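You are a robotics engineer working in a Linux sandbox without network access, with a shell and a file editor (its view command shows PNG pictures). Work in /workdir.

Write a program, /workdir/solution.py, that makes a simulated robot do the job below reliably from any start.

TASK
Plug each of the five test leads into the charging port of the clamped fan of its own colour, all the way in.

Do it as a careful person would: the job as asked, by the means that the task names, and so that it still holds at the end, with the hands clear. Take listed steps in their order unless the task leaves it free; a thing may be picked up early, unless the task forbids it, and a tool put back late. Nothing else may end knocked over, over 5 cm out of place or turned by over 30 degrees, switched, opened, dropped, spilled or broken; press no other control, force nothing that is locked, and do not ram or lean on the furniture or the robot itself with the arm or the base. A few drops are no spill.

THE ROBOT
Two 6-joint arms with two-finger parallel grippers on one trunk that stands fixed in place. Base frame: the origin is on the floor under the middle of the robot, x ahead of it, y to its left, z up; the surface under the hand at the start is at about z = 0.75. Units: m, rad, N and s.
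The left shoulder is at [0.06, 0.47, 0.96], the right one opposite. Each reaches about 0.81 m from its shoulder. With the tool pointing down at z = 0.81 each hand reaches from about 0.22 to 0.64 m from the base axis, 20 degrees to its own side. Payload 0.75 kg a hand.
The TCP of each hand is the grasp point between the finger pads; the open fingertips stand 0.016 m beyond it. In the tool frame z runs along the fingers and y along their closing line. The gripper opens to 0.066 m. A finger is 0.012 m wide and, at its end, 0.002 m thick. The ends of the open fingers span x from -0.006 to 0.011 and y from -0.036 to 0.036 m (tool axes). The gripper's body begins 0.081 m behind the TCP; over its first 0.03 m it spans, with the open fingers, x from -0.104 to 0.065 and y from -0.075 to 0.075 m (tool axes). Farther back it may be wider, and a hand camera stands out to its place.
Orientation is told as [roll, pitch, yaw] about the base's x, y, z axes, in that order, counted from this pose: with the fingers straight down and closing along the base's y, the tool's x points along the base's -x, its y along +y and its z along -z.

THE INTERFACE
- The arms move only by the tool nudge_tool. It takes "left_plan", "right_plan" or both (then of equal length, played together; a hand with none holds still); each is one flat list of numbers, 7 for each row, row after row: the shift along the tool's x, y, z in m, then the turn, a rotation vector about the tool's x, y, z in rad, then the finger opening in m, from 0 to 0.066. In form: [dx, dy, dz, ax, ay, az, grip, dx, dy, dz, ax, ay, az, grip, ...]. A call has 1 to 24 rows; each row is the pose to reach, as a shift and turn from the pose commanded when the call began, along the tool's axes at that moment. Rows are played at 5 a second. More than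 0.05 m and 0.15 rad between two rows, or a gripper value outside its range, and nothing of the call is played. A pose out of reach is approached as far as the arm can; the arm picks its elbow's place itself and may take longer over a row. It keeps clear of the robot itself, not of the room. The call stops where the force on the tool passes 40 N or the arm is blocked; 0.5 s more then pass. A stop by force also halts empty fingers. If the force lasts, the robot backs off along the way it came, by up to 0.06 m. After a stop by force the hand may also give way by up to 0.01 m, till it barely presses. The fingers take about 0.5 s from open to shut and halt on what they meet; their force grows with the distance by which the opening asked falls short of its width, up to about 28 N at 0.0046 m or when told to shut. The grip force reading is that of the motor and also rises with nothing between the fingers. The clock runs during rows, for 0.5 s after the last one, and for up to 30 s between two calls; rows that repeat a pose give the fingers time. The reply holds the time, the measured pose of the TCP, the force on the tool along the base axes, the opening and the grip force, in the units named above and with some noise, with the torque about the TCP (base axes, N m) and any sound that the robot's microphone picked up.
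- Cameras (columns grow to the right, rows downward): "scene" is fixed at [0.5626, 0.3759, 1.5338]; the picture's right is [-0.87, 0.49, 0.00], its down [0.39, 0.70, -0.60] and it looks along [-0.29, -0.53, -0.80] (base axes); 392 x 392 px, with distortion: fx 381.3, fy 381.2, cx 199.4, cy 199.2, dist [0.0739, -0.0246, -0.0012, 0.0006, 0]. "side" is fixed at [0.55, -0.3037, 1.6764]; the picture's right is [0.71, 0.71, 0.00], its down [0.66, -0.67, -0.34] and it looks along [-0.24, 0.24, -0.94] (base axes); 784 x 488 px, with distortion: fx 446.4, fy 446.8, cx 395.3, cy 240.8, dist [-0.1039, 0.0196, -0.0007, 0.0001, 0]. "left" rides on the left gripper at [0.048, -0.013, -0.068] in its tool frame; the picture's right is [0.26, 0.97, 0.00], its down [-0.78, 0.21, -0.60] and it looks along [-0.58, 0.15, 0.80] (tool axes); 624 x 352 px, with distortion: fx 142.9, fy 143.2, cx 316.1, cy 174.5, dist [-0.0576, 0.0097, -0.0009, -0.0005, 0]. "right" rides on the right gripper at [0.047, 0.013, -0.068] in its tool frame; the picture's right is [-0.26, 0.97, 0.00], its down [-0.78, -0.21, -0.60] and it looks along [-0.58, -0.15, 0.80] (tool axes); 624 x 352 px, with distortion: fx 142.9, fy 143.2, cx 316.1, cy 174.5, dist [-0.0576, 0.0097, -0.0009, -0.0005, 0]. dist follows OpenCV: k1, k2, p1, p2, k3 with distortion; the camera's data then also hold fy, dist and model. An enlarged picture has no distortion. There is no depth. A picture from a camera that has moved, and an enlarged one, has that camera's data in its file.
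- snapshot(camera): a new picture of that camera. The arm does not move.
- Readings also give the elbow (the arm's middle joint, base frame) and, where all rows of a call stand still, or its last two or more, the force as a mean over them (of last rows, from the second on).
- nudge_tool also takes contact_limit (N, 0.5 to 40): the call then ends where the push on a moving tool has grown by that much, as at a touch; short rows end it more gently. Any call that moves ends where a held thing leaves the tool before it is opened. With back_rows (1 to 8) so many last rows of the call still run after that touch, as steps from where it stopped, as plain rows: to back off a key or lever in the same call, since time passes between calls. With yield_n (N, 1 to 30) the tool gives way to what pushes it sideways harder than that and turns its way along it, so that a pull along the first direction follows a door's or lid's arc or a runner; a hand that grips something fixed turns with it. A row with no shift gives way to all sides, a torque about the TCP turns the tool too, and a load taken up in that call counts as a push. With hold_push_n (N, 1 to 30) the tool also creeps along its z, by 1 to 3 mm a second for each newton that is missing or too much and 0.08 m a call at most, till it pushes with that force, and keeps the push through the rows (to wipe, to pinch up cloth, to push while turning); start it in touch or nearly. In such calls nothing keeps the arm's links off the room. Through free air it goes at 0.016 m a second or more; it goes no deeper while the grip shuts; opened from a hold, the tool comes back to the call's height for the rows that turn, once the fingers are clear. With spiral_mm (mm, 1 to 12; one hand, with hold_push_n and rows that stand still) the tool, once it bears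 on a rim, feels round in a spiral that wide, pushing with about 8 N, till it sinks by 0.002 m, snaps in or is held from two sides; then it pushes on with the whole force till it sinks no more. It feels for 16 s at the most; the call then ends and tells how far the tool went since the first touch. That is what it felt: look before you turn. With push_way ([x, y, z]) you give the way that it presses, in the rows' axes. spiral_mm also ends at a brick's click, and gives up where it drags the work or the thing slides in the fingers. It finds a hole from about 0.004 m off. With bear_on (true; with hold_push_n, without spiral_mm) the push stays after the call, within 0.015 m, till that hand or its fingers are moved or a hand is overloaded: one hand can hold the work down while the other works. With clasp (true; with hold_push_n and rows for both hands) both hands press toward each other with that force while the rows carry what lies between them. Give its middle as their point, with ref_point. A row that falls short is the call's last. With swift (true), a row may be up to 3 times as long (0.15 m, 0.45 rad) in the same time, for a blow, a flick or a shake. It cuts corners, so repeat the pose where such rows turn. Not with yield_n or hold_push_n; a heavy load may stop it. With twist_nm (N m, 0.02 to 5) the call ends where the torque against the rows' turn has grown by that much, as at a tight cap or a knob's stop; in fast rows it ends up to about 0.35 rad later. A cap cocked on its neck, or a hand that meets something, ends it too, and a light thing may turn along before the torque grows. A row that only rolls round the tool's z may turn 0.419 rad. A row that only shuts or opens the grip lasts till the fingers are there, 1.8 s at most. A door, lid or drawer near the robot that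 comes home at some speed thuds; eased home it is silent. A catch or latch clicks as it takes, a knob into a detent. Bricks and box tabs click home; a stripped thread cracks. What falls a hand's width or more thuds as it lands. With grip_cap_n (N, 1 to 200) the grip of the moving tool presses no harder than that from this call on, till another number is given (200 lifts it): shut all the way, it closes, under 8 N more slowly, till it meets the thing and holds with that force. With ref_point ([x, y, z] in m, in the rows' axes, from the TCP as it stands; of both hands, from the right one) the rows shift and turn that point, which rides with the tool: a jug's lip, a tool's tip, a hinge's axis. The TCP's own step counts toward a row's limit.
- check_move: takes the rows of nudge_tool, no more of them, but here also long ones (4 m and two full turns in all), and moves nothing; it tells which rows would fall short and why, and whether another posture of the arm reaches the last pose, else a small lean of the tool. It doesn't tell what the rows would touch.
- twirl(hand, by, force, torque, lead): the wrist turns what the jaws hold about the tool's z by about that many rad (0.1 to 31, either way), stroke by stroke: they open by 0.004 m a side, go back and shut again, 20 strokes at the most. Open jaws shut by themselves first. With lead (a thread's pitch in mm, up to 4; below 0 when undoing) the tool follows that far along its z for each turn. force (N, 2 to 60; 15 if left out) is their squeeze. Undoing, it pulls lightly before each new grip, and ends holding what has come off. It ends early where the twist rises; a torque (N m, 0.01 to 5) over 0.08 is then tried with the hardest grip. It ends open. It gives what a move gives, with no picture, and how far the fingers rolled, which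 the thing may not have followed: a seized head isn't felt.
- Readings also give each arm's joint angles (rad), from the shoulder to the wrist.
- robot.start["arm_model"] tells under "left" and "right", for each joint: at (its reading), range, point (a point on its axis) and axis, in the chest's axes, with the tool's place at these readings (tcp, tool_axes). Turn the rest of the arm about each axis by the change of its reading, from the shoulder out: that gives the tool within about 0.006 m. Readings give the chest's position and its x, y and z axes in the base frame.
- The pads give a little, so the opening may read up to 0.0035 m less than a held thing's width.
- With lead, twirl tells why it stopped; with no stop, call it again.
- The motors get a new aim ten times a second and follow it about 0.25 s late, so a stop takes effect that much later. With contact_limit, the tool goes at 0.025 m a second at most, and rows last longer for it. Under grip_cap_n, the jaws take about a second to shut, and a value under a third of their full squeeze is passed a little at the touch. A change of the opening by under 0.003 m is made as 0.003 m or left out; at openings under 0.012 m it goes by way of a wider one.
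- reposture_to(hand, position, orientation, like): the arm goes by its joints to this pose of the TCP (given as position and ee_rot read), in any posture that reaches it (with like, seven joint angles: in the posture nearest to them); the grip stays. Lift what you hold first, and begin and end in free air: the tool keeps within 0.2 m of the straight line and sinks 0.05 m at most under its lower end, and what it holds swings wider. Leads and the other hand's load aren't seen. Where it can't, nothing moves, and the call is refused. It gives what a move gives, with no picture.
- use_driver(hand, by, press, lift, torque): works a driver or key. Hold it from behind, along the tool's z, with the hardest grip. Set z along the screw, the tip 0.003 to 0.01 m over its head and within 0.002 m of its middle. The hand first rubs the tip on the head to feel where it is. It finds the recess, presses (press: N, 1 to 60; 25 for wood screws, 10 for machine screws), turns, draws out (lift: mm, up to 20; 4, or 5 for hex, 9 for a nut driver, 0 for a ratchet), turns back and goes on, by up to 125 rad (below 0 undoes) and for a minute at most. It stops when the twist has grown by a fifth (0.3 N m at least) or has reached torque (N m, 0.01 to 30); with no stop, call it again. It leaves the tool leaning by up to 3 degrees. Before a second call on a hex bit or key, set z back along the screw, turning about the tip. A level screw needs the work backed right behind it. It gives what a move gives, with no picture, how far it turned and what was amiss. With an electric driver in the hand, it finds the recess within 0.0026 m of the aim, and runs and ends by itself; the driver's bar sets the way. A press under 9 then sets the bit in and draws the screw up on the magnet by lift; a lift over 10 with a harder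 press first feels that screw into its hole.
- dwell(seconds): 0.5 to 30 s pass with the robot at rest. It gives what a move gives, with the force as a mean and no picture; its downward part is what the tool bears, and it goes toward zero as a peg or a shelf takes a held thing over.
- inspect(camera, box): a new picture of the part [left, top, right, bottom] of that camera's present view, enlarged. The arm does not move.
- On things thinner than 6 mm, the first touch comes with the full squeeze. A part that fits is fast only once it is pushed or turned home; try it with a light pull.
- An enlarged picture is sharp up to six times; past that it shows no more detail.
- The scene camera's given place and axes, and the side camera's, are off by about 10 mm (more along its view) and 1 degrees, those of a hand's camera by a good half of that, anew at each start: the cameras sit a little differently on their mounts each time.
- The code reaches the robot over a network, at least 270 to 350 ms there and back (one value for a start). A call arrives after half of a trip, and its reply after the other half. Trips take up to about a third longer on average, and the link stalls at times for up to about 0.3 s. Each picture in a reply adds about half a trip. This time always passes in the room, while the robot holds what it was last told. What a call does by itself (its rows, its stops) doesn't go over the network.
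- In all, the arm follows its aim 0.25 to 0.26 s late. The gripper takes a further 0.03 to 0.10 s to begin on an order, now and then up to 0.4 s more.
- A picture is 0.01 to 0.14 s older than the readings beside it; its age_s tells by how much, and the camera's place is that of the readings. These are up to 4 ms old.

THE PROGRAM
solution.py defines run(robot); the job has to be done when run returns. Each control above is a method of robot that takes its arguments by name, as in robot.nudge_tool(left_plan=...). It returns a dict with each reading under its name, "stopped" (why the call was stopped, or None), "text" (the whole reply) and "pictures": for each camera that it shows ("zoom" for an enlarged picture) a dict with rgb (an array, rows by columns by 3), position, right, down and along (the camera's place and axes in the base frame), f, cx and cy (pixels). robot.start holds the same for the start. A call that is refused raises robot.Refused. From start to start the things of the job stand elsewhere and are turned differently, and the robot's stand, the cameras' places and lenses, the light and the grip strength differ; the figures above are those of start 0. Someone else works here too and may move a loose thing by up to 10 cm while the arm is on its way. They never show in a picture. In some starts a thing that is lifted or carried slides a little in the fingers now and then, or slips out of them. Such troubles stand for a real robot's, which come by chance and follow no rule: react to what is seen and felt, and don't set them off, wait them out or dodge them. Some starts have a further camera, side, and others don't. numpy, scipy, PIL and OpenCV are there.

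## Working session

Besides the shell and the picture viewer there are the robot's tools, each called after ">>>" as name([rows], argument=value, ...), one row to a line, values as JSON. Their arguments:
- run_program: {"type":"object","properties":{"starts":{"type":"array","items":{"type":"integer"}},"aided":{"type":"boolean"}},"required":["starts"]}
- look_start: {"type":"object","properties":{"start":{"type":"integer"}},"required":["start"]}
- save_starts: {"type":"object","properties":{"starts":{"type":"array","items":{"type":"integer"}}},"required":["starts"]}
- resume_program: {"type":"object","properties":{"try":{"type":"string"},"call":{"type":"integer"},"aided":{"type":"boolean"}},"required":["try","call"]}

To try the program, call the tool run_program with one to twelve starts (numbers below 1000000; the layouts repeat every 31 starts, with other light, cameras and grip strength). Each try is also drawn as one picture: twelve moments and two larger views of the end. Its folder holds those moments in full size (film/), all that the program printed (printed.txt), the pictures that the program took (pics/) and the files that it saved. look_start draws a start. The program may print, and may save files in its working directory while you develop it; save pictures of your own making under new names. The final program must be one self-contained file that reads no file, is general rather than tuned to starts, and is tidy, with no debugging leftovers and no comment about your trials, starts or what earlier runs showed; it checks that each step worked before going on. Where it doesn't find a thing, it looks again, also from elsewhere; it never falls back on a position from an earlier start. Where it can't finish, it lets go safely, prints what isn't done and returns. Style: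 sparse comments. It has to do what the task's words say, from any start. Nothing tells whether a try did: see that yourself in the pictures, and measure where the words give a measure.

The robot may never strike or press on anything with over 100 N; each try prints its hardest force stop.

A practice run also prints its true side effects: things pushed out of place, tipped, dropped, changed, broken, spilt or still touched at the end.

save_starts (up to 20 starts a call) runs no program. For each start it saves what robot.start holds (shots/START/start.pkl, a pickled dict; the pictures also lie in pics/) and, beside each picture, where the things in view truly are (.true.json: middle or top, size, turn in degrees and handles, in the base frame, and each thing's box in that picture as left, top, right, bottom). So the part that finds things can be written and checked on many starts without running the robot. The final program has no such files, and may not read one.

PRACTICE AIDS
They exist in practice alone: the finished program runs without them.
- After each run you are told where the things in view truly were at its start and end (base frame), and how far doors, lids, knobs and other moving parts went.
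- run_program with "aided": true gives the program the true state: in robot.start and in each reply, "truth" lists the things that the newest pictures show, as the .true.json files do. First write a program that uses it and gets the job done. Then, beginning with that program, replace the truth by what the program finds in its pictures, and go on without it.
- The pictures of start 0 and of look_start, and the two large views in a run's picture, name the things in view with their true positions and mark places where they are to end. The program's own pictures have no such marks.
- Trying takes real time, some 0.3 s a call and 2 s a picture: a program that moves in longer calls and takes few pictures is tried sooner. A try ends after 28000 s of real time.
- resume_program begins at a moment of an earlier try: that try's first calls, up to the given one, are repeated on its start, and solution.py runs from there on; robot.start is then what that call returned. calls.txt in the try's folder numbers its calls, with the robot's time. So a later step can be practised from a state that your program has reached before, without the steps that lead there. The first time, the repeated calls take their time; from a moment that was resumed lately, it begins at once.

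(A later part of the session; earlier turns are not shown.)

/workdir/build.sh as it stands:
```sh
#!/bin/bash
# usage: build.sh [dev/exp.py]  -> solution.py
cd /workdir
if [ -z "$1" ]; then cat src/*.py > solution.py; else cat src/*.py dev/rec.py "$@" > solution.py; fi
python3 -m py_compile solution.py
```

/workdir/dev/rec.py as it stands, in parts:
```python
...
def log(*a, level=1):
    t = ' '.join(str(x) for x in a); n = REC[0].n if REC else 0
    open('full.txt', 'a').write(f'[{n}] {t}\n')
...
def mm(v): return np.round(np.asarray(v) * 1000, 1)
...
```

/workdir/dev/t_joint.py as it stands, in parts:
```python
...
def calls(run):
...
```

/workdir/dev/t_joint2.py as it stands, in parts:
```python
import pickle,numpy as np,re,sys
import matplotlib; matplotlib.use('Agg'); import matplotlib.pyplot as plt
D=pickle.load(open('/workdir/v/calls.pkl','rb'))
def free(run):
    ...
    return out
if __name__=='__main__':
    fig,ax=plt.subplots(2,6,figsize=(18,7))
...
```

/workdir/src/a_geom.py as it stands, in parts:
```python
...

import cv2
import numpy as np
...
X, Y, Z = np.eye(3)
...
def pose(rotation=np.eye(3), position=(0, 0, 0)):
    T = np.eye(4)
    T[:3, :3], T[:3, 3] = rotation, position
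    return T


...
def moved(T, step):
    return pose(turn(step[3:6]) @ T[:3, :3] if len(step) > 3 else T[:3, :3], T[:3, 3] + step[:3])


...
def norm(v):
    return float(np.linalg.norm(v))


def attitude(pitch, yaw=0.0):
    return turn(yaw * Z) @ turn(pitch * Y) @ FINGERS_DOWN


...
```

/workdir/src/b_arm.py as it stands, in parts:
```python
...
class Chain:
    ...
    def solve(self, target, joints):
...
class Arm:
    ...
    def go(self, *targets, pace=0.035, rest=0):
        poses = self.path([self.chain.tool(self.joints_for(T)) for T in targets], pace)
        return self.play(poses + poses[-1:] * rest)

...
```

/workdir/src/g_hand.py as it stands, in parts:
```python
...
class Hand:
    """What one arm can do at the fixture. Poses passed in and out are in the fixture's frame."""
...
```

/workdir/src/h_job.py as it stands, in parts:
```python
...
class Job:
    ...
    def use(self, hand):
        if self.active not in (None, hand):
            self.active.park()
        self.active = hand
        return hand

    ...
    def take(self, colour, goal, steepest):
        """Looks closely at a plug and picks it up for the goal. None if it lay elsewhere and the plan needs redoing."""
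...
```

View /workdir/v/a.png

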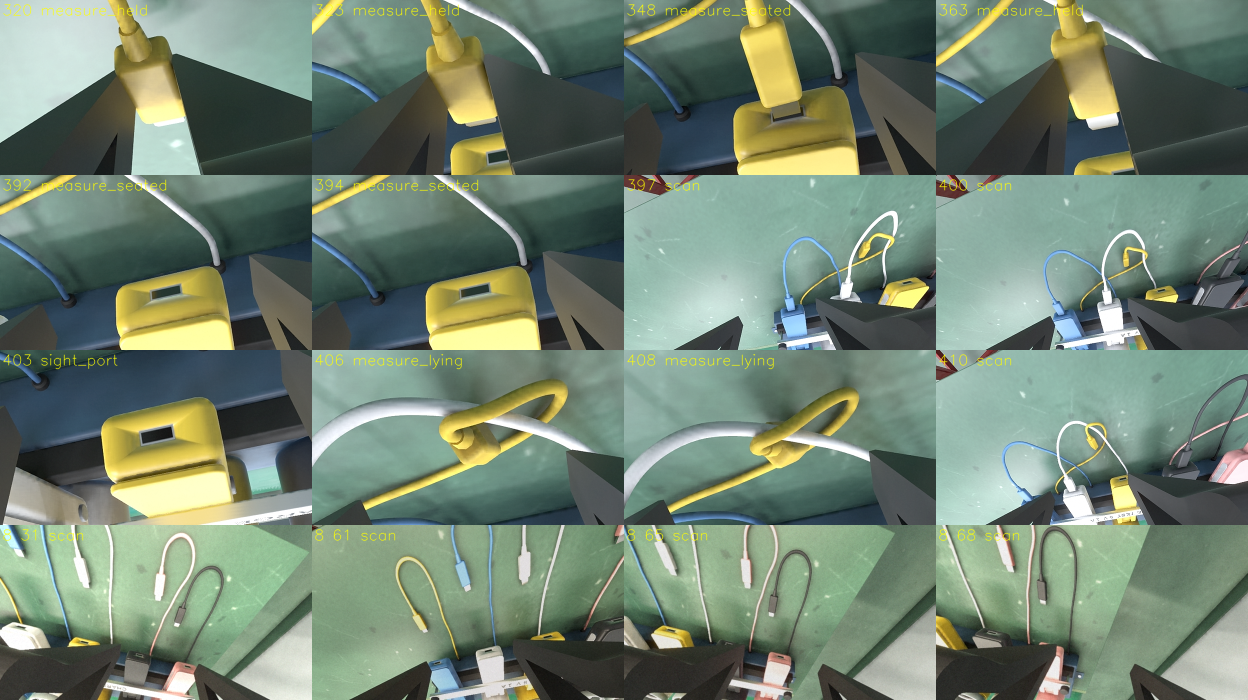

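```bash
cd /workdir && python3 - <<'E'
s=open('dev/t_joint2.py').read()
s=s.replace("import matplotlib; matplotlib.use('Agg'); import matplotlib.pyplot as plt","import cv2")
s=s[:s.index("if __name__")]+'''
COL=[(0,0,255),(0,160,0),(255,0,0),(0,160,255),(200,0,200),(160,160,0),(0,0,0),(120,120,120),(0,90,160),(255,140,140),(140,255,140),(140,140,255),(60,60,160)]
def scatter(series,xr,yr,size=(260,220),step=10):
    im=np.full((size[1],size[0],3),255,np.uint8); X=lambda x:int((x-xr[0])/(xr[1]-xr[0])*size[0]); Y=lambda y:int((yr[1]-y)/(yr[1]-yr[0])*size[1])
    for g in np.arange(-20,21)*step:
        c=(150,)*3 if g==0 else (225,)*3; cv2.line(im,(X(g),0),(X(g),size[1]),c); cv2.line(im,(0,Y(g)),(size[0],Y(g)),c)
    for k,(x,y) in enumerate(series):
        for a,b in zip(x,y): cv2.circle(im,(X(a),Y(b)),1,COL[k%len(COL)],-1)
    cv2.rectangle(im,(0,0),(size[0]-1,size[1]-1),0); return im
if __name__=='__main__':
    rows=[]
    for side in ('right','left'):
        S=[[c for c in free(run) if c['side']==side] for run in D]; S=[C for C in S if C]
        rows.append(np.hstack([scatter([([1000*(c['a1']-c['q0'])[j] for c in C],[1000*(c['q1']-c['q0'])[j] for c in C]) for C in S],(-30,30),(-22,22)) for j in range(6)]))
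    cv2.imwrite('/workdir/v/a.png',np.vstack(rows))
'''
open('dev/t_joint2.py','w').write(s)
E
python3 -m dev.t_joint2
```

```text
(no output)
```

View /workdir/v/a.png

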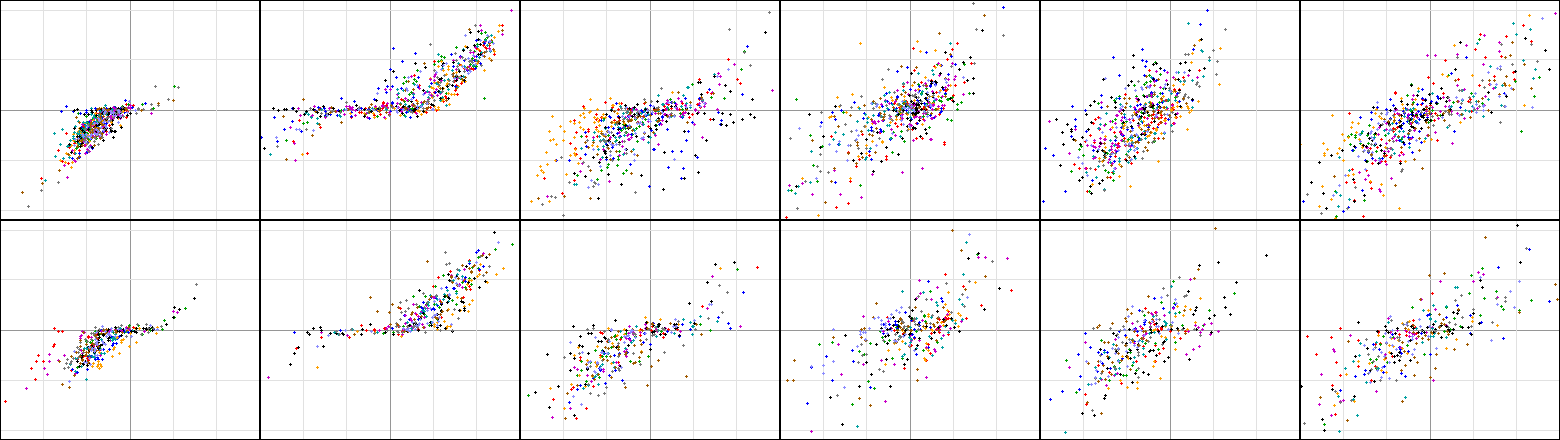

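```bash
cd /workdir && cat > dev/t_joint3.py <<'E'
from dev.t_joint2 import *
np.set_printoptions(precision=1,suppress=True,linewidth=200)
C=[c for run in D for c in free(run)]
print(len(C))
from scipy.optimize import least_squares
def model(p,drive): 
    lo,hi=p; return np.where(drive>hi,drive-hi,np.where(drive<lo,drive-lo,0))
for side in ('right','left'):
    S=[c for c in C if c['side']==side]
    dr=np.array([c['a1']-c['q0'] for c in S])*1000; dq=np.array([c['q1']-c['q0'] for c in S])*1000
    res=[]
    for j in range(6):
        r=least_squares(lambda p:model(p,dr[:,j])-dq[:,j],[-5,3],loss='soft_l1'); res.append(r.fun); print(side,j,r.x,'sd',r.fun.std().round(2))
    res=np.array(res).T
    print(np.corrcoef(res.T).round(2).tolist())
    step=np.array([np.linalg.norm(c['J'][:3]@(c['a1']-c['a0']))*1000 for c in S]); jstep=np.array([np.abs(c['a1']-c['a0']).max()*1000 for c in S])
    tool=np.array([c['J'][:3]@r for c,r in zip(S,res)])
    for name,v,edges in (('lin',step,(0,.7,1.2,2,3,4.5,9)),('joint',jstep,(0,2,3,4.5,7,10,20))):
        for a,b in zip(edges,edges[1:]):
            m=(v>=a)&(v<b); print(name,a,b,m.sum(),np.sqrt((res[m]**2).mean(0)),'tool',np.sqrt((tool[m]**2).mean(0)).round(2).tolist(),'still',(np.abs(dq[m]).max(1)<0.5).mean().round(2))
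for run in list(D)[3:6]:
    for c in D[run][:12]:
        if c['tag']=='set_grip': print(run,c['i'],(c['q1']-c['q0'])*1000,(c['a1']-c['q1'])*1000)
E
python3 -m dev.t_joint3
```

```text
983
right 0 [-5.   6.3] sd 2.02
right 1 [-32.7   8.2] sd 2.98
right 2 [-4.8 16.4] sd 4.98
right 3 [-8.   3.4] sd 4.51
right 4 [-7.4 -1.1] sd 5.06
right 5 [-5.7 10.2] sd 4.86
[[1.0, -0.1, 0.12, -0.11, -0.02, 0.34], [-0.1, 1.0, -0.44, -0.09, 0.33, -0.03], [0.12, -0.44, 1.0, -0.11, -0.6, 0.3], [-0.11, -0.09, -0.11, 1.0, 0.18, -0.61], [-0.02, 0.33, -0.6, 0.18, 1.0, -0.23], [0.34, -0.03, 0.3, -0.61, -0.23, 1.0]]
lin 0 0.7 17 [2.7 2.4 5.3 3.  5.2 4.8] tool [0.95, 1.41, 1.02] still 0.06
lin 0.7 1.2 43 [1.2 2.8 6.3 3.7 5.  4.1] tool [0.85, 0.95, 1.42] still 0.0
lin 1.2 2 51 [1.2 1.9 3.6 3.3 5.6 3.5] tool [0.71, 1.16, 0.76] still 0.0
lin 2 3 135 [2.5 2.9 5.6 4.4 5.  4.9] tool [1.5, 1.34, 1.3] still 0.0
lin 3 4.5 338 [2.  3.  4.7 5.  5.  5.2] tool [1.1, 1.31, 1.48] still 0.0
lin 4.5 9 40 [1.6 4.4 5.2 3.2 5.4 4. ] tool [1.28, 1.09, 2.53] still 0.0
joint 0 2 16 [2.5 1.8 4.6 1.8 5.3 2.6] tool [0.89, 1.16, 0.79] still 0.06
joint 2 3 19 [1.3 1.4 3.7 2.9 4.1 4.2] tool [0.74, 1.13, 0.95] still 0.0
joint 3 4.5 56 [2.5 1.9 4.2 4.5 5.3 4.2] tool [1.5, 1.33, 1.08] still 0.0
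joint 4.5 7 115 [1.9 2.5 4.4 3.6 4.8 4.6] tool [1.01, 1.41, 1.4] still 0.0
joint 7 10 190 [2.  3.2 5.7 3.9 5.1 4.6] tool [1.25, 1.25, 1.5] still 0.0
joint 10 20 211 [2.  3.4 4.8 5.7 4.9 5.3] tool [1.14, 1.24, 1.64] still 0.0
left 0 [-5.6  7.2] sd 2.64
left 1 [-18.4   6.8] sd 2.92
left 2 [-5.3  9.7] sd 4.03
left 3 [-8.3  6.1] sd 4.42
left 4 [-6.9  7.3] sd 4.31
left 5 [-7.3  8.7] sd 5.11
[[1.0, 0.14, 0.01, -0.11, -0.03, 0.52], [0.14, 1.0, -0.67, 0.07, 0.43, -0.01], [0.01, -0.67, 1.0, -0.2, -0.49, 0.23], [-0.11, 0.07, -0.2, 1.0, 0.26, -0.62], [-0.03, 0.43, -0.49, 0.26, 1.0, -0.22], [0.52, -0.01, 0.23, -0.62, -0.22, 1.0]]
lin 0 0.7 14 [4.3 3.5 5.4 6.3 3.7 4.4] tool [1.82, 1.54, 0.65] still 0.07
lin 0.7 1.2 29 [3.3 2.6 4.4 2.9 3.8 2.7] tool [1.39, 1.29, 0.65] still 0.03
lin 1.2 2 28 [1.4 2.7 3.6 4.9 2.9 4.2] tool [0.83, 0.88, 0.92] still 0.04
lin 2 3 77 [1.9 3.2 4.  4.2 4.3 4.3] tool [1.02, 1.13, 1.19] still 0.0
lin 3 4.5 196 [2.7 2.8 3.6 4.3 4.5 5.7] tool [1.16, 1.07, 1.1] still 0.0
lin 4.5 9 15 [3.4 2.7 6.8 6.5 5.8 5.8] tool [1.97, 2.16, 1.83] still 0.0
joint 0 2 14 [5.9 2.5 3.1 2.8 2.7 2.2] tool [2.31, 1.7, 0.55] still 0.14
joint 2 3 20 [1.7 2.2 2.8 2.6 3.9 2.7] tool [0.94, 0.97, 0.82] still 0.0
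joint 3 4.5 24 [2.1 2.9 3.  5.1 2.8 3.6] tool [1.04, 0.87, 1.0] still 0.04
joint 4.5 7 74 [1.8 3.3 4.8 4.  4.6 3.9] tool [0.99, 1.16, 1.17] still 0.0
joint 7 10 96 [2.8 2.8 3.6 3.6 4.3 5.3] tool [1.2, 1.09, 1.01] still 0.0
joint 10 20 122 [2.6 2.8 4.  5.1 4.2 6.3] tool [1.19, 1.24, 1.18] still 0.0
020_start1 4 [-0.7 -1.4  0.6 -3.7 -0.1  1.4] [  8.2   7.6 -12.3 -17.6   6.3   9.4]
020_start1 6 [ 0.3  0.2 -1.2 -0.   1.   0.2] [  7.9   7.4 -11.1 -17.6   5.3   9.1]
020_start3 4 [ 0.7  3.7 -0.6 -5.8  2.   0.6] [  7.5   6.  -12.4 -13.    8.6   8.3]
020_start3 6 [ 0.2  1.4 -1.5 -1.9  0.7 -0.2] [  7.3   4.6 -10.8 -11.1   7.9   8.5]
020_start5 4 [-0.7  0.7  0.1 -1.7 -5.5 -0.2] [  0.5   9.5 -11.6  -9.2  10.5   3.3]
020_start5 6 [-1.2  5.8 -1.5  0.6  3.  -1.2] [  1.7   3.7 -10.1  -9.7   7.6   4.5]
```

```bash
cd /workdir && cat > dev/e7.py <<'E'
def main(R):
    h=Hand(R,'right'); arm=h.arm
    T0=pose(attitude(-0.35),(0.37,-0.08,0.90))
    def call(aims,**kw):
        r=R.nudge_tool(**arm.rows(aims),**kw); arm.take(r); arm.aim=aims[-1]
        return r
    def series(name,step,rows,n,rest=0,**kw):
        R.tag='go'
        arm.go(moved(T0,np.array([-0.02,0,0.01])),moved(T0,np.array([-0.01,0,0])),T0,pace=0.01,rest=2)
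        R.tag=name
        for k in range(n):
            a=arm.aim
            r=call([moved(a,step*X*(i+1)/rows) for i in range(rows)]+[moved(a,step*X)]*rest,**kw)
            log(name,k,mm(arm.read[:3,3]-arm.aim[:3,3]),r['clock'],r['stopped'])
    series('A',0.001,1,14); series('A2',0.001,1,14); series('B',0.001,5,14); series('C',0.001,12,12)
    series('D',0.0003,1,20); series('E',0.001,1,14,contact_limit=30); series('F',0.0,1,8); series('G',0.002,1,12,rest=4)
    series('H',0.0001,1,20)
E
./build.sh dev/e7.py
```

```text
(no output)
```

>>> run_program(starts=[0], aided=true)

```text
start 0: the program ran to its end; ended at 207 s after 138 calls; force stops 0; side effects: none; picture: runs/024_start0/film.png
truly, at the start (base frame, m): black test lead middle [0.352, 0.086, 0.753]; black plug middle [0.348, 0.068, 0.754], turned -86.0 degrees; pink test lead middle [0.351, -0.006, 0.753]; pink plug middle [0.348, -0.033, 0.754], turned -86.0 degrees; white test lead middle [0.351, -0.095, 0.753]; white plug middle [0.348, -0.134, 0.754], turned -94.0 degrees; blue test lead middle [0.355, -0.18, 0.753]; blue plug middle [0.36, -0.218, 0.754], turned -90.0 degrees; yellow test lead middle [0.359, -0.237, 0.753]; yellow plug middle [0.376, -0.251, 0.754], turned -93.0 degrees
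truly, at the end (base frame, m): black test lead middle [0.352, 0.086, 0.753]; black plug middle [0.348, 0.068, 0.754], turned -86.0 degrees; pink test lead middle [0.351, -0.006, 0.753]; pink plug middle [0.348, -0.033, 0.754], turned -86.0 degrees; white test lead middle [0.351, -0.095, 0.753]; white plug middle [0.348, -0.134, 0.754], turned -94.0 degrees; blue test lead middle [0.355, -0.18, 0.753]; blue plug middle [0.36, -0.218, 0.754], turned -90.0 degrees; yellow test lead middle [0.359, -0.237, 0.753]; yellow plug middle [0.376, -0.251, 0.754], turned -93.0 degrees
```

```bash
cd /workdir && python3 - <<'E'
from dev.t_joint import *
np.set_printoptions(precision=1,suppress=True,linewidth=220)
C=calls('024_start0')
for tag in 'A A2 B C D E F G H'.split():
    S=[c for c in C if c['tag']==tag]
    e=np.array([c['read'][:3,3]-c['aim'][:3,3] for c in S])*1000
    print(tag,'dt',np.mean([c['dt'] for c in S]).round(2))
    for k in range(3): print('  ','xyz'[k],' '.join('%5.1f'%v for v in e[:,k]))
for tag in ('A','D','H'):
  print(tag)
  for c in [c for c in C if c['tag']==tag]:
    f=lambda v:' '.join('%6.1f'%(x*1000) for x in v)
    print('da',f(c['a1']-c['a0']),'| dq',f(c['q1']-c['q0']),'| lag',f(c['a1']-c['q1']))
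E
```

```text
A dt 1.01
   x  -2.4  -2.4  -2.5  -2.7  -2.8  -2.3  -2.2  -1.8  -1.9  -1.9  -1.9  -2.1  -2.9  -2.7
   y  -1.3  -1.1  -1.6  -1.7  -1.9  -1.1  -1.0  -1.0  -1.1  -1.0  -1.5  -1.8  -1.7  -1.4
   z  -1.2  -1.0  -1.0  -1.1  -1.1  -1.1  -1.3  -0.9  -0.8  -0.7  -0.6  -0.4  -0.3  -0.9
A2 dt 1.01
   x  -3.0  -2.6  -2.5  -3.3  -2.6  -2.9  -3.4  -2.7  -2.9  -2.9  -2.9  -2.6  -2.7  -2.8
   y  -1.6  -0.7  -0.6  -0.5  -1.7  -2.1  -1.3  -0.5  -1.1  -1.0  -1.3  -1.2  -1.4  -1.5
   z  -0.2  -1.1  -1.0  -0.9  -0.8  -1.9  -1.6  -0.9  -0.4  -0.5  -1.1  -0.2  -0.2  -1.0
B dt 1.81
   x  -3.5  -3.2  -3.1  -3.1  -3.2  -3.3  -3.4  -3.4  -4.0  -3.9  -3.7  -4.2  -4.0  -4.1
   y  -0.6  -1.0  -1.0  -1.0  -1.0  -0.9  -1.2  -1.5  -1.1  -1.5  -1.5  -1.0  -1.0  -1.0
   z   0.4   0.0   0.2  -0.5  -1.4  -0.4  -0.3  -0.1   0.0  -1.0  -0.7  -0.4   0.0   0.0
C dt 3.21
   x  -3.3  -3.8  -4.5  -3.8  -4.1  -4.1  -4.8  -4.0  -4.6  -4.2  -4.0  -4.5
   y  -1.2  -0.9  -0.5  -1.4  -0.9  -1.2  -0.8  -1.4  -1.0  -0.9  -1.3  -0.8
   z   0.0   0.3   0.6  -0.4  -0.1   0.5  -0.8  -0.2   0.2   0.3   0.2   0.4
D dt 1.01
   x  -4.9  -5.1  -5.3  -4.5  -4.5  -4.6  -3.8  -3.9  -4.0  -4.3  -3.8  -4.0  -4.0  -4.3  -4.5  -4.7  -4.0  -4.1  -4.3  -3.9
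   y  -1.0  -0.9  -0.8  -1.5  -1.1  -1.1  -0.8  -0.7  -0.6  -0.6  -1.2  -1.1  -0.8  -0.8  -0.7  -0.6  -0.9  -0.9  -0.8  -1.3
   z   0.8   0.9   1.0   1.1   0.7   0.7   0.0   0.1   0.2   0.3   0.3   0.4   0.6   0.7   0.8   0.9   1.2   1.2   1.2   0.6
E dt 1.01
   x  -4.3  -5.1  -5.1  -5.3  -5.2  -5.2  -5.0  -5.1  -5.3  -5.0  -4.9  -4.8  -5.6  -5.9
   y  -1.1  -0.9  -0.9  -1.1  -0.7  -1.2  -0.6  -0.6  -0.8  -0.7  -0.9  -1.0  -0.9  -1.0
   z   1.0   0.5   0.8   0.4   0.6  -0.0  -0.2  -0.3  -0.3   0.8   0.5   0.8   0.9   0.9
F dt 1.01
   x  -5.0  -4.9  -4.8  -4.7  -4.6  -4.5  -4.4  -4.3
   y  -1.3  -1.2  -1.1  -1.0  -0.9  -0.8  -0.7  -0.7
   z   1.2   1.3   1.4   1.4   1.5   1.5   1.6   1.6
G dt 1.82
   x  -4.8  -5.1  -4.5  -4.5  -4.5  -4.8  -4.3  -5.4  -4.8  -4.6  -4.8  -5.0
   y  -1.7  -0.9  -0.7  -1.1  -1.4  -1.2  -1.4  -1.5  -1.4  -1.2  -0.8  -1.2
   z   1.1   1.2   1.2   0.8   0.8   1.1   1.3   0.6   0.6   0.6   0.9   0.9
H dt 1.02
   x  -5.4  -5.3  -5.3  -5.0  -4.9  -4.8  -4.8  -4.2  -3.9  -3.9  -4.0  -4.0  -4.0  -4.0  -4.1  -4.1  -4.1  -3.9  -4.0  -4.0
   y  -1.1  -1.0  -0.9  -0.9  -0.9  -0.5  -0.2  -0.7  -0.8  -0.7  -0.9  -0.8  -0.7  -0.7  -0.6  -0.6  -0.6  -0.4  -0.4  -0.4
   z   1.2   1.3   1.4   1.5   1.5   1.1   1.1   1.3   1.3   1.4   1.7   1.7   1.8   1.8   1.9   1.9   1.9   1.9   1.9   1.8
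A
da   -1.9    1.6   -2.7    0.5    0.4   -2.3 | dq   -0.1    0.3   -0.8    0.1    0.5   -0.3 | lag   -6.8    1.0   -7.0   11.4   -4.9  -13.3
da   -1.8    1.6   -2.7    0.5    0.4   -2.3 | dq   -1.8    1.5   -3.2    0.9    0.4   -4.5 | lag   -6.8    1.1   -6.5   11.0   -4.8  -11.1
da   -1.8    1.6   -2.7    0.5    0.4   -2.3 | dq   -2.1    0.5   -0.9    0.1    0.3   -0.2 | lag   -6.6    2.2   -8.4   11.5   -4.7  -13.2
da   -1.8    1.7   -2.8    0.5    0.5   -2.3 | dq   -1.9    1.5   -2.5    1.4    0.9   -4.6 | lag   -6.6    2.3   -8.7   10.6   -5.1  -10.9
da   -1.8    1.7   -2.8    0.5    0.5   -2.3 | dq   -1.9    0.9   -1.6    0.4   -0.0   -2.2 | lag   -6.5    3.1   -9.9   10.7   -4.6  -11.0
da   -1.8    1.7   -2.8    0.5    0.5   -2.3 | dq   -2.1    4.0   -6.8    1.3    0.9   -3.5 | lag   -6.3    0.7   -5.9    9.9   -5.1   -9.9
da   -1.8    1.7   -2.8    0.5    0.5   -2.3 | dq   -1.9    2.3   -3.2    0.5    0.2   -2.3 | lag   -6.2    0.0   -5.5   10.0   -4.8   -9.9
da   -1.8    1.7   -2.8    0.5    0.5   -2.3 | dq   -2.5    2.0   -4.8    0.8    2.1   -2.7 | lag   -5.5   -0.3   -3.6    9.7   -6.5   -9.6
da   -1.8    1.7   -2.8    0.5    0.5   -2.3 | dq   -1.8    1.1   -2.2    0.5    0.5   -2.2 | lag   -5.6    0.3   -4.2    9.7   -6.4   -9.7
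da   -1.8    1.7   -2.8    0.5    0.5   -2.3 | dq   -1.7    1.8   -3.4    0.6    0.9   -2.4 | lag   -5.7    0.2   -3.6    9.7   -6.9   -9.6
da   -1.8    1.7   -2.8    0.5    0.5   -2.3 | dq   -2.4    0.2   -0.8    0.5   -0.3   -2.6 | lag   -5.1    1.6   -5.7    9.8   -6.1   -9.3
da   -1.8    1.7   -2.9    0.5    0.5   -2.3 | dq   -1.8    0.3   -1.2    0.5    0.3   -2.2 | lag   -5.1    3.1   -7.3    9.8   -5.8   -9.4
da   -1.8    1.7   -2.9    0.5    0.5   -2.3 | dq   -0.2    0.5   -1.2    0.2    0.6   -0.5 | lag   -6.7    4.3   -9.1   10.2   -5.9  -11.2
da   -1.8    1.7   -2.9    0.5    0.5   -2.3 | dq   -1.8    3.6   -3.9    0.3   -0.3   -2.0 | lag   -6.6    2.4   -8.1   10.4   -5.0  -11.5
D
da   -0.6    0.5   -0.8    0.2    0.1   -0.7 | dq   -0.3    0.5   -1.1    0.2    0.5   -0.5 | lag  -11.5    7.5  -10.6   10.9   -7.9  -15.6
da   -0.6    0.5   -0.8    0.2    0.1   -0.7 | dq   -0.3   -0.2    0.0    0.5   -0.8   -0.6 | lag  -11.8    8.3  -11.5   10.5   -7.0  -15.7
da   -0.6    0.5   -0.8    0.2    0.1   -0.7 | dq   -0.1    0.3   -0.8    0.1    0.5   -0.3 | lag  -12.2    8.5  -11.5   10.5   -7.3  -16.1
da   -0.6    0.5   -0.8    0.2    0.1   -0.7 | dq   -2.6    0.3   -0.9    0.1    0.6   -2.7 | lag  -10.2    8.6  -11.4   10.6   -7.8  -14.1
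da   -0.6    0.5   -0.8    0.2    0.1   -0.7 | dq   -0.1    2.1   -2.0   -0.0   -0.1   -0.1 | lag  -10.6    7.1  -10.2   10.8   -7.5  -14.8
da   -0.6    0.5   -0.8    0.2    0.1   -0.7 | dq   -0.4    0.3   -0.5    0.1    0.1   -0.5 | lag  -10.8    7.2  -10.5   10.8   -7.5  -15.0
da   -0.6    0.5   -0.8    0.2    0.1   -0.7 | dq   -1.8    3.3   -2.9    0.3   -1.2   -2.7 | lag   -9.6    4.4   -8.4   10.7   -6.1  -13.0
da   -0.6    0.5   -0.8    0.2    0.1   -0.7 | dq   -0.3    0.5   -1.1    0.2    0.5   -0.5 | lag   -9.9    4.5   -8.1   10.6   -6.5  -13.2
da   -0.6    0.5   -0.8    0.2    0.1   -0.7 | dq   -0.2    0.6   -1.4    0.1    1.0    0.5 | lag  -10.2    4.3   -7.5   10.7   -7.4  -14.4
da   -0.6    0.5   -0.8    0.2    0.1   -0.7 | dq   -0.1   -0.3    0.2    0.2   -0.2   -1.2 | lag  -10.7    5.1   -8.5   10.7   -7.0  -13.9
da   -0.6    0.5   -0.8    0.2    0.1   -0.7 | dq   -2.2   -0.3    0.5    0.3   -0.9   -2.1 | lag   -9.1    5.9   -9.8   10.6   -6.0  -12.5
da   -0.6    0.5   -0.8    0.2    0.1   -0.7 | dq   -0.1    0.3   -0.9    0.1    0.5   -0.3 | lag   -9.6    6.1   -9.8   10.6   -6.4  -12.9
da   -0.6    0.5   -0.8    0.2    0.1   -0.7 | dq   -0.2    1.0   -2.4    0.3    1.2   -0.8 | lag   -9.9    5.6   -8.2   10.5   -7.5  -12.8
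da   -0.6    0.5   -0.8    0.2    0.1   -0.7 | dq    0.0   -0.1   -0.1    0.1    0.3   -0.1 | lag  -10.5    6.2   -8.9   10.6   -7.6  -13.4
da   -0.6    0.5   -0.8    0.2    0.1   -0.7 | dq    0.0    0.5   -1.2    0.0    1.0    0.7 | lag  -11.0    6.2   -8.5   10.7   -8.4  -14.8
da   -0.5    0.5   -0.8    0.2    0.1   -0.7 | dq   -0.1    0.3   -0.9    0.1    0.5   -0.3 | lag  -11.5    6.5   -8.5   10.7   -8.8  -15.2
da   -0.5    0.5   -0.8    0.2    0.1   -0.7 | dq   -2.3    0.3   -1.5    0.7    0.1   -3.8 | lag   -9.8    6.7   -7.8   10.2   -8.8  -12.1
da   -0.5    0.5   -0.8    0.2    0.1   -0.7 | dq   -0.3    0.5   -0.9   -0.0    0.5    0.6 | lag  -10.0    6.7   -7.8   10.3   -9.2  -13.4
da   -0.5    0.5   -0.8    0.2    0.1   -0.7 | dq   -0.1    0.4   -0.7    0.1    0.2   -0.2 | lag  -10.5    6.7   -7.9   10.4   -9.3  -13.9
da   -0.5    0.5   -0.8    0.2    0.1   -0.7 | dq   -1.9    0.4    1.5    0.0   -2.7   -2.2 | lag   -9.1    6.8  -10.2   10.6   -6.4  -12.4
H
da   -0.2    0.2   -0.3    0.1    0.0   -0.2 | dq   -0.6   -0.3    0.2    1.0   -1.9   -1.1 | lag  -12.3    9.1  -11.8   10.9   -8.6  -16.3
da   -0.2    0.2   -0.3    0.1    0.0   -0.2 | dq   -0.3    0.5   -1.1    0.2    0.5   -0.5 | lag  -12.3    8.8  -11.0   10.7   -9.1  -16.0
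da   -0.2    0.2   -0.3    0.1    0.0   -0.2 | dq   -0.1    0.3   -0.8    0.1    0.5   -0.3 | lag  -12.4    8.7  -10.4   10.7   -9.5  -15.9
da   -0.2    0.2   -0.3    0.1    0.0   -0.2 | dq   -0.7    0.5   -1.2    0.3    0.4   -1.0 | lag  -11.8    8.4   -9.5   10.5   -9.9  -15.1
da   -0.2    0.2   -0.3    0.1    0.0   -0.2 | dq   -0.4    0.3   -0.5    0.1    0.1   -0.5 | lag  -11.6    8.2   -9.2   10.4   -9.9  -14.9
da   -0.2    0.2   -0.3    0.1    0.0   -0.2 | dq    0.1    1.9   -1.7   -0.1   -0.2    0.2 | lag  -11.9    6.5   -7.8   10.5   -9.7  -15.3
da   -0.2    0.2   -0.3    0.1    0.0   -0.2 | dq    0.2    1.0   -1.6    0.1    0.6   -0.1 | lag  -12.2    5.7   -6.5   10.5  -10.3  -15.4
da   -0.2    0.2   -0.3    0.1    0.0   -0.2 | dq   -1.9   -0.6    0.4    0.5   -0.7   -3.1 | lag  -10.4    6.5   -7.1   10.0   -9.6  -12.5
da   -0.2    0.2   -0.3    0.1    0.0   -0.2 | dq   -0.8    0.6   -0.9    0.1    0.4    0.1 | lag   -9.8    6.1   -6.4   10.0  -10.0  -12.8
da   -0.2    0.2   -0.3    0.1    0.0   -0.2 | dq   -0.1    0.3   -0.8    0.1    0.5   -0.3 | lag  -10.0    6.0   -5.9   10.0  -10.4  -12.7
da   -0.2    0.2   -0.3    0.1    0.0   -0.2 | dq   -0.2   -0.9    0.4    0.1    0.4   -0.4 | lag   -9.9    7.0   -6.6    9.9  -10.7  -12.5
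da   -0.2    0.2   -0.3    0.1    0.0   -0.2 | dq   -0.1    0.4   -0.7    0.1    0.2   -0.2 | lag  -10.0    6.8   -6.1    9.8  -10.9  -12.6
da   -0.2    0.2   -0.3    0.1    0.0   -0.2 | dq   -0.3   -0.2    0.0    0.5   -0.8   -0.6 | lag   -9.9    7.2   -6.4    9.4  -10.1  -12.2
da   -0.2    0.2   -0.3    0.1    0.0   -0.2 | dq   -0.2    0.2   -0.3    0.0    0.0   -0.2 | lag   -9.9    7.2   -6.4    9.4  -10.1  -12.2
da   -0.2    0.2   -0.3    0.1    0.0   -0.2 | dq    0.1    0.1   -0.6    0.1    0.5   -0.1 | lag  -10.2    7.2   -6.1    9.4  -10.5  -12.4
da   -0.2    0.2   -0.3    0.1    0.0   -0.2 | dq   -0.2    0.2   -0.3    0.0    0.0   -0.2 | lag  -10.2    7.2   -6.1    9.4  -10.5  -12.4
da   -0.2    0.2   -0.3    0.1    0.0   -0.2 | dq   -0.2    0.2   -0.3    0.0    0.0   -0.2 | lag  -10.2    7.2   -6.1    9.4  -10.5  -12.4
da   -0.2    0.2   -0.3    0.1    0.0   -0.2 | dq   -0.2    1.4   -2.3   -0.1    1.4    1.5 | lag  -10.2    6.0   -4.1    9.5  -11.9  -14.1
da   -0.2    0.2   -0.3    0.1    0.0   -0.2 | dq    0.0    0.0    0.0    0.0    0.0    0.0 | lag  -10.4    6.2   -4.4    9.5  -11.8  -14.3
da   -0.2    0.2   -0.3    0.1    0.0   -0.2 | dq   -0.2    0.3   -0.1   -0.0   -0.2   -0.1 | lag  -10.4    6.0   -4.5    9.6  -11.6  -14.4
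```

```bash
cd /workdir && cat > dev/e7.py <<'E'
def main(R):
    h=Hand(R,'right'); arm=h.arm
    T0=pose(attitude(-0.35),(0.37,-0.08,0.86))
    def call(aims,**kw):
        r=R.nudge_tool(**arm.rows(aims),**kw); arm.take(r); arm.aim=aims[-1]
        return r
    R.tag='go'
    arm.go(moved(T0,np.array([-0.02,0,0.01])),moved(T0,np.array([-0.01,0,0])),T0,pace=0.01,rest=2)
    q=arm.chain.solve(arm.aim,arm.joints)
    for j in range(5):
        R.tag='J%d'%j
        for s in [3]*8+[-3]*14+[3]*6:
            q=q+np.eye(6)[j]*s/1000
            call([arm.chain.tool(q)]*2)
    R.tag='R'
    rng=np.random.default_rng(0); q0=q.copy()
    for k in range(120):
        q=q0+0.6*(q-q0)+rng.normal(size=6)*0.007*(1+(np.arange(6)==1))
        call([arm.chain.tool(q)]*2)
E
./build.sh dev/e7.py
```

```text
(no output)
```

>>> run_program(starts=[0], aided=true)

```text
start 0: the program ran to its end; ended at 325 s after 262 calls; force stops 0; side effects: none; picture: runs/025_start0/film.png
truly, at the start (base frame, m): black test lead middle [0.352, 0.086, 0.753]; black plug middle [0.348, 0.068, 0.754], turned -86.0 degrees; pink test lead middle [0.351, -0.006, 0.753]; pink plug middle [0.348, -0.033, 0.754], turned -86.0 degrees; white test lead middle [0.351, -0.095, 0.753]; white plug middle [0.348, -0.134, 0.754], turned -94.0 degrees; blue test lead middle [0.355, -0.18, 0.753]; blue plug middle [0.36, -0.218, 0.754], turned -90.0 degrees; yellow test lead middle [0.359, -0.237, 0.753]; yellow plug middle [0.376, -0.251, 0.754], turned -93.0 degrees
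truly, at the end (base frame, m): black test lead middle [0.352, 0.086, 0.753]; black plug middle [0.348, 0.068, 0.754], turned -86.0 degrees; pink test lead middle [0.351, -0.006, 0.753]; pink plug middle [0.348, -0.033, 0.754], turned -86.0 degrees; white test lead middle [0.351, -0.095, 0.753]; white plug middle [0.348, -0.134, 0.754], turned -94.0 degrees; blue test lead middle [0.355, -0.18, 0.753]; blue plug middle [0.36, -0.218, 0.754], turned -90.0 degrees; yellow test lead middle [0.359, -0.237, 0.753]; yellow plug middle [0.376, -0.251, 0.754], turned -93.0 degrees
```

```bash
cd /workdir && python3 - <<'E'
from dev.t_joint import *
from dev.t_joint2 import scatter
np.set_printoptions(precision=1,suppress=True,linewidth=220)
C=calls('025_start0')
for j in range(5):
    S=[c for c in C if c['tag']=='J%d'%j]
    print(j,'dq ',' '.join('%5.1f'%(1000*(c['q1']-c['q0'])[j]) for c in S))
    print('  lag',' '.join('%5.1f'%(1000*(c['a1']-c['q1'])[j]) for c in S))
    print('  other rms',np.sqrt(np.mean([(c['q1']-c['q0'])**2 for c in S],0))*1000)
S=[c for c in C if c['tag']=='R']
cv2.imwrite('v/a.png',np.hstack([scatter([([1000*(c['a1']-c['q0'])[j] for c in S],[1000*(c['q1']-c['q0'])[j] for c in S])],(-40,40),(-30,30)) for j in range(6)]))
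E
```

```text
0 dq   -0.1  -0.1  -0.5   0.3   3.1   0.4   4.8   4.7   0.1   0.0  -1.4  -3.2  -2.7  -2.7  -1.1  -0.6  -5.3  -2.4  -4.0  -5.1  -2.8  -2.6  -0.1  -0.1   0.3   4.0   1.2   2.2
  lag  -2.5   0.6   4.1   6.8   6.7   9.3   7.5   5.7   2.6  -0.4  -2.0  -1.8  -2.2  -2.5  -4.4  -6.9  -4.5  -5.2  -4.1  -2.0  -2.2  -2.6   0.5   3.6   6.2   5.2   7.0   7.8
  other rms [2.7 0.6 1.3 2.7 2.7 2.3]
1 dq    0.0   1.3   1.5   3.1   1.1   4.4   1.3   0.5  -0.3  -0.0   1.1  -0.7   0.7  -0.0   0.3  -0.1  -1.1  -0.4  -1.2  -2.6  -1.7  -6.7  -2.5   0.5  -0.8   0.5   0.1   0.4
  lag  -1.9  -0.2   1.3   1.3   3.2   1.8   3.5   6.0   3.3   0.3  -3.8  -6.1  -9.8 -12.8 -16.1 -19.0 -20.9 -23.6 -25.3 -25.7 -27.0 -23.2 -17.8 -15.2 -11.5  -9.0  -6.0  -3.4
  other rms [0.6 1.9 1.  3.  3.9 3.2]
2 dq   -0.2   3.2   5.1  -0.2   2.8   4.9   2.9   0.5  -0.6  -0.1  -1.1   0.3  -0.1  -6.5  -5.0 -10.1   1.0   0.0  -1.1  -7.2   0.7  -2.1  -1.7   0.1   1.0   1.6   2.4   1.6
  lag   8.6   8.4   6.3   9.5   9.7   7.7   7.8  10.2   7.8   4.9   3.0  -0.3  -3.2   0.3   2.4   9.4   5.4   2.4   0.5   4.7   1.1   0.1   4.8   7.7   9.7  11.1  11.7  13.1
  other rms [0.5 0.6 3.4 2.3 4.7 2.7]
3 dq    1.2  -0.3  13.2  -0.2  -0.9   0.4  13.6   2.5   0.0 -10.0   0.6  -4.0  -0.3   1.2  -0.1  -3.4 -14.8   0.0  -6.4  -0.2   1.2  -4.0   0.8  -2.1  -0.2   2.6   9.6  -0.3
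  lag  13.3  16.6   6.4   9.6  13.4  16.0   5.4   5.9   2.9   9.9   6.3   7.3   4.6   0.5  -2.4  -2.1   9.7   6.7  10.1   7.2   3.0   4.0   6.2  11.4  14.5  14.9   8.2  11.5
  other rms [0.4 0.5 1.  5.6 2.1 3. ]
4 dq    4.6   2.5  -3.0   8.5  -0.5   9.5  -2.5   0.0  -0.5   0.5   3.6  -8.8   1.2   0.0  -6.3  -2.5  -2.2  -2.9   0.8 -10.0   1.1   0.2  -1.8  -0.2   0.1   4.7  -1.2   6.5
  lag  -4.1  -3.6   2.4  -3.1   0.3  -6.2  -0.7   2.3  -0.3  -3.7 -10.4  -4.6  -8.8 -11.8  -8.4  -8.9  -9.7  -9.9 -13.7  -6.7 -10.8 -14.0  -9.2  -6.0  -3.0  -4.8  -0.5  -4.0
  other rms [0.3 0.6 1.1 1.7 4.3 1.3]
```

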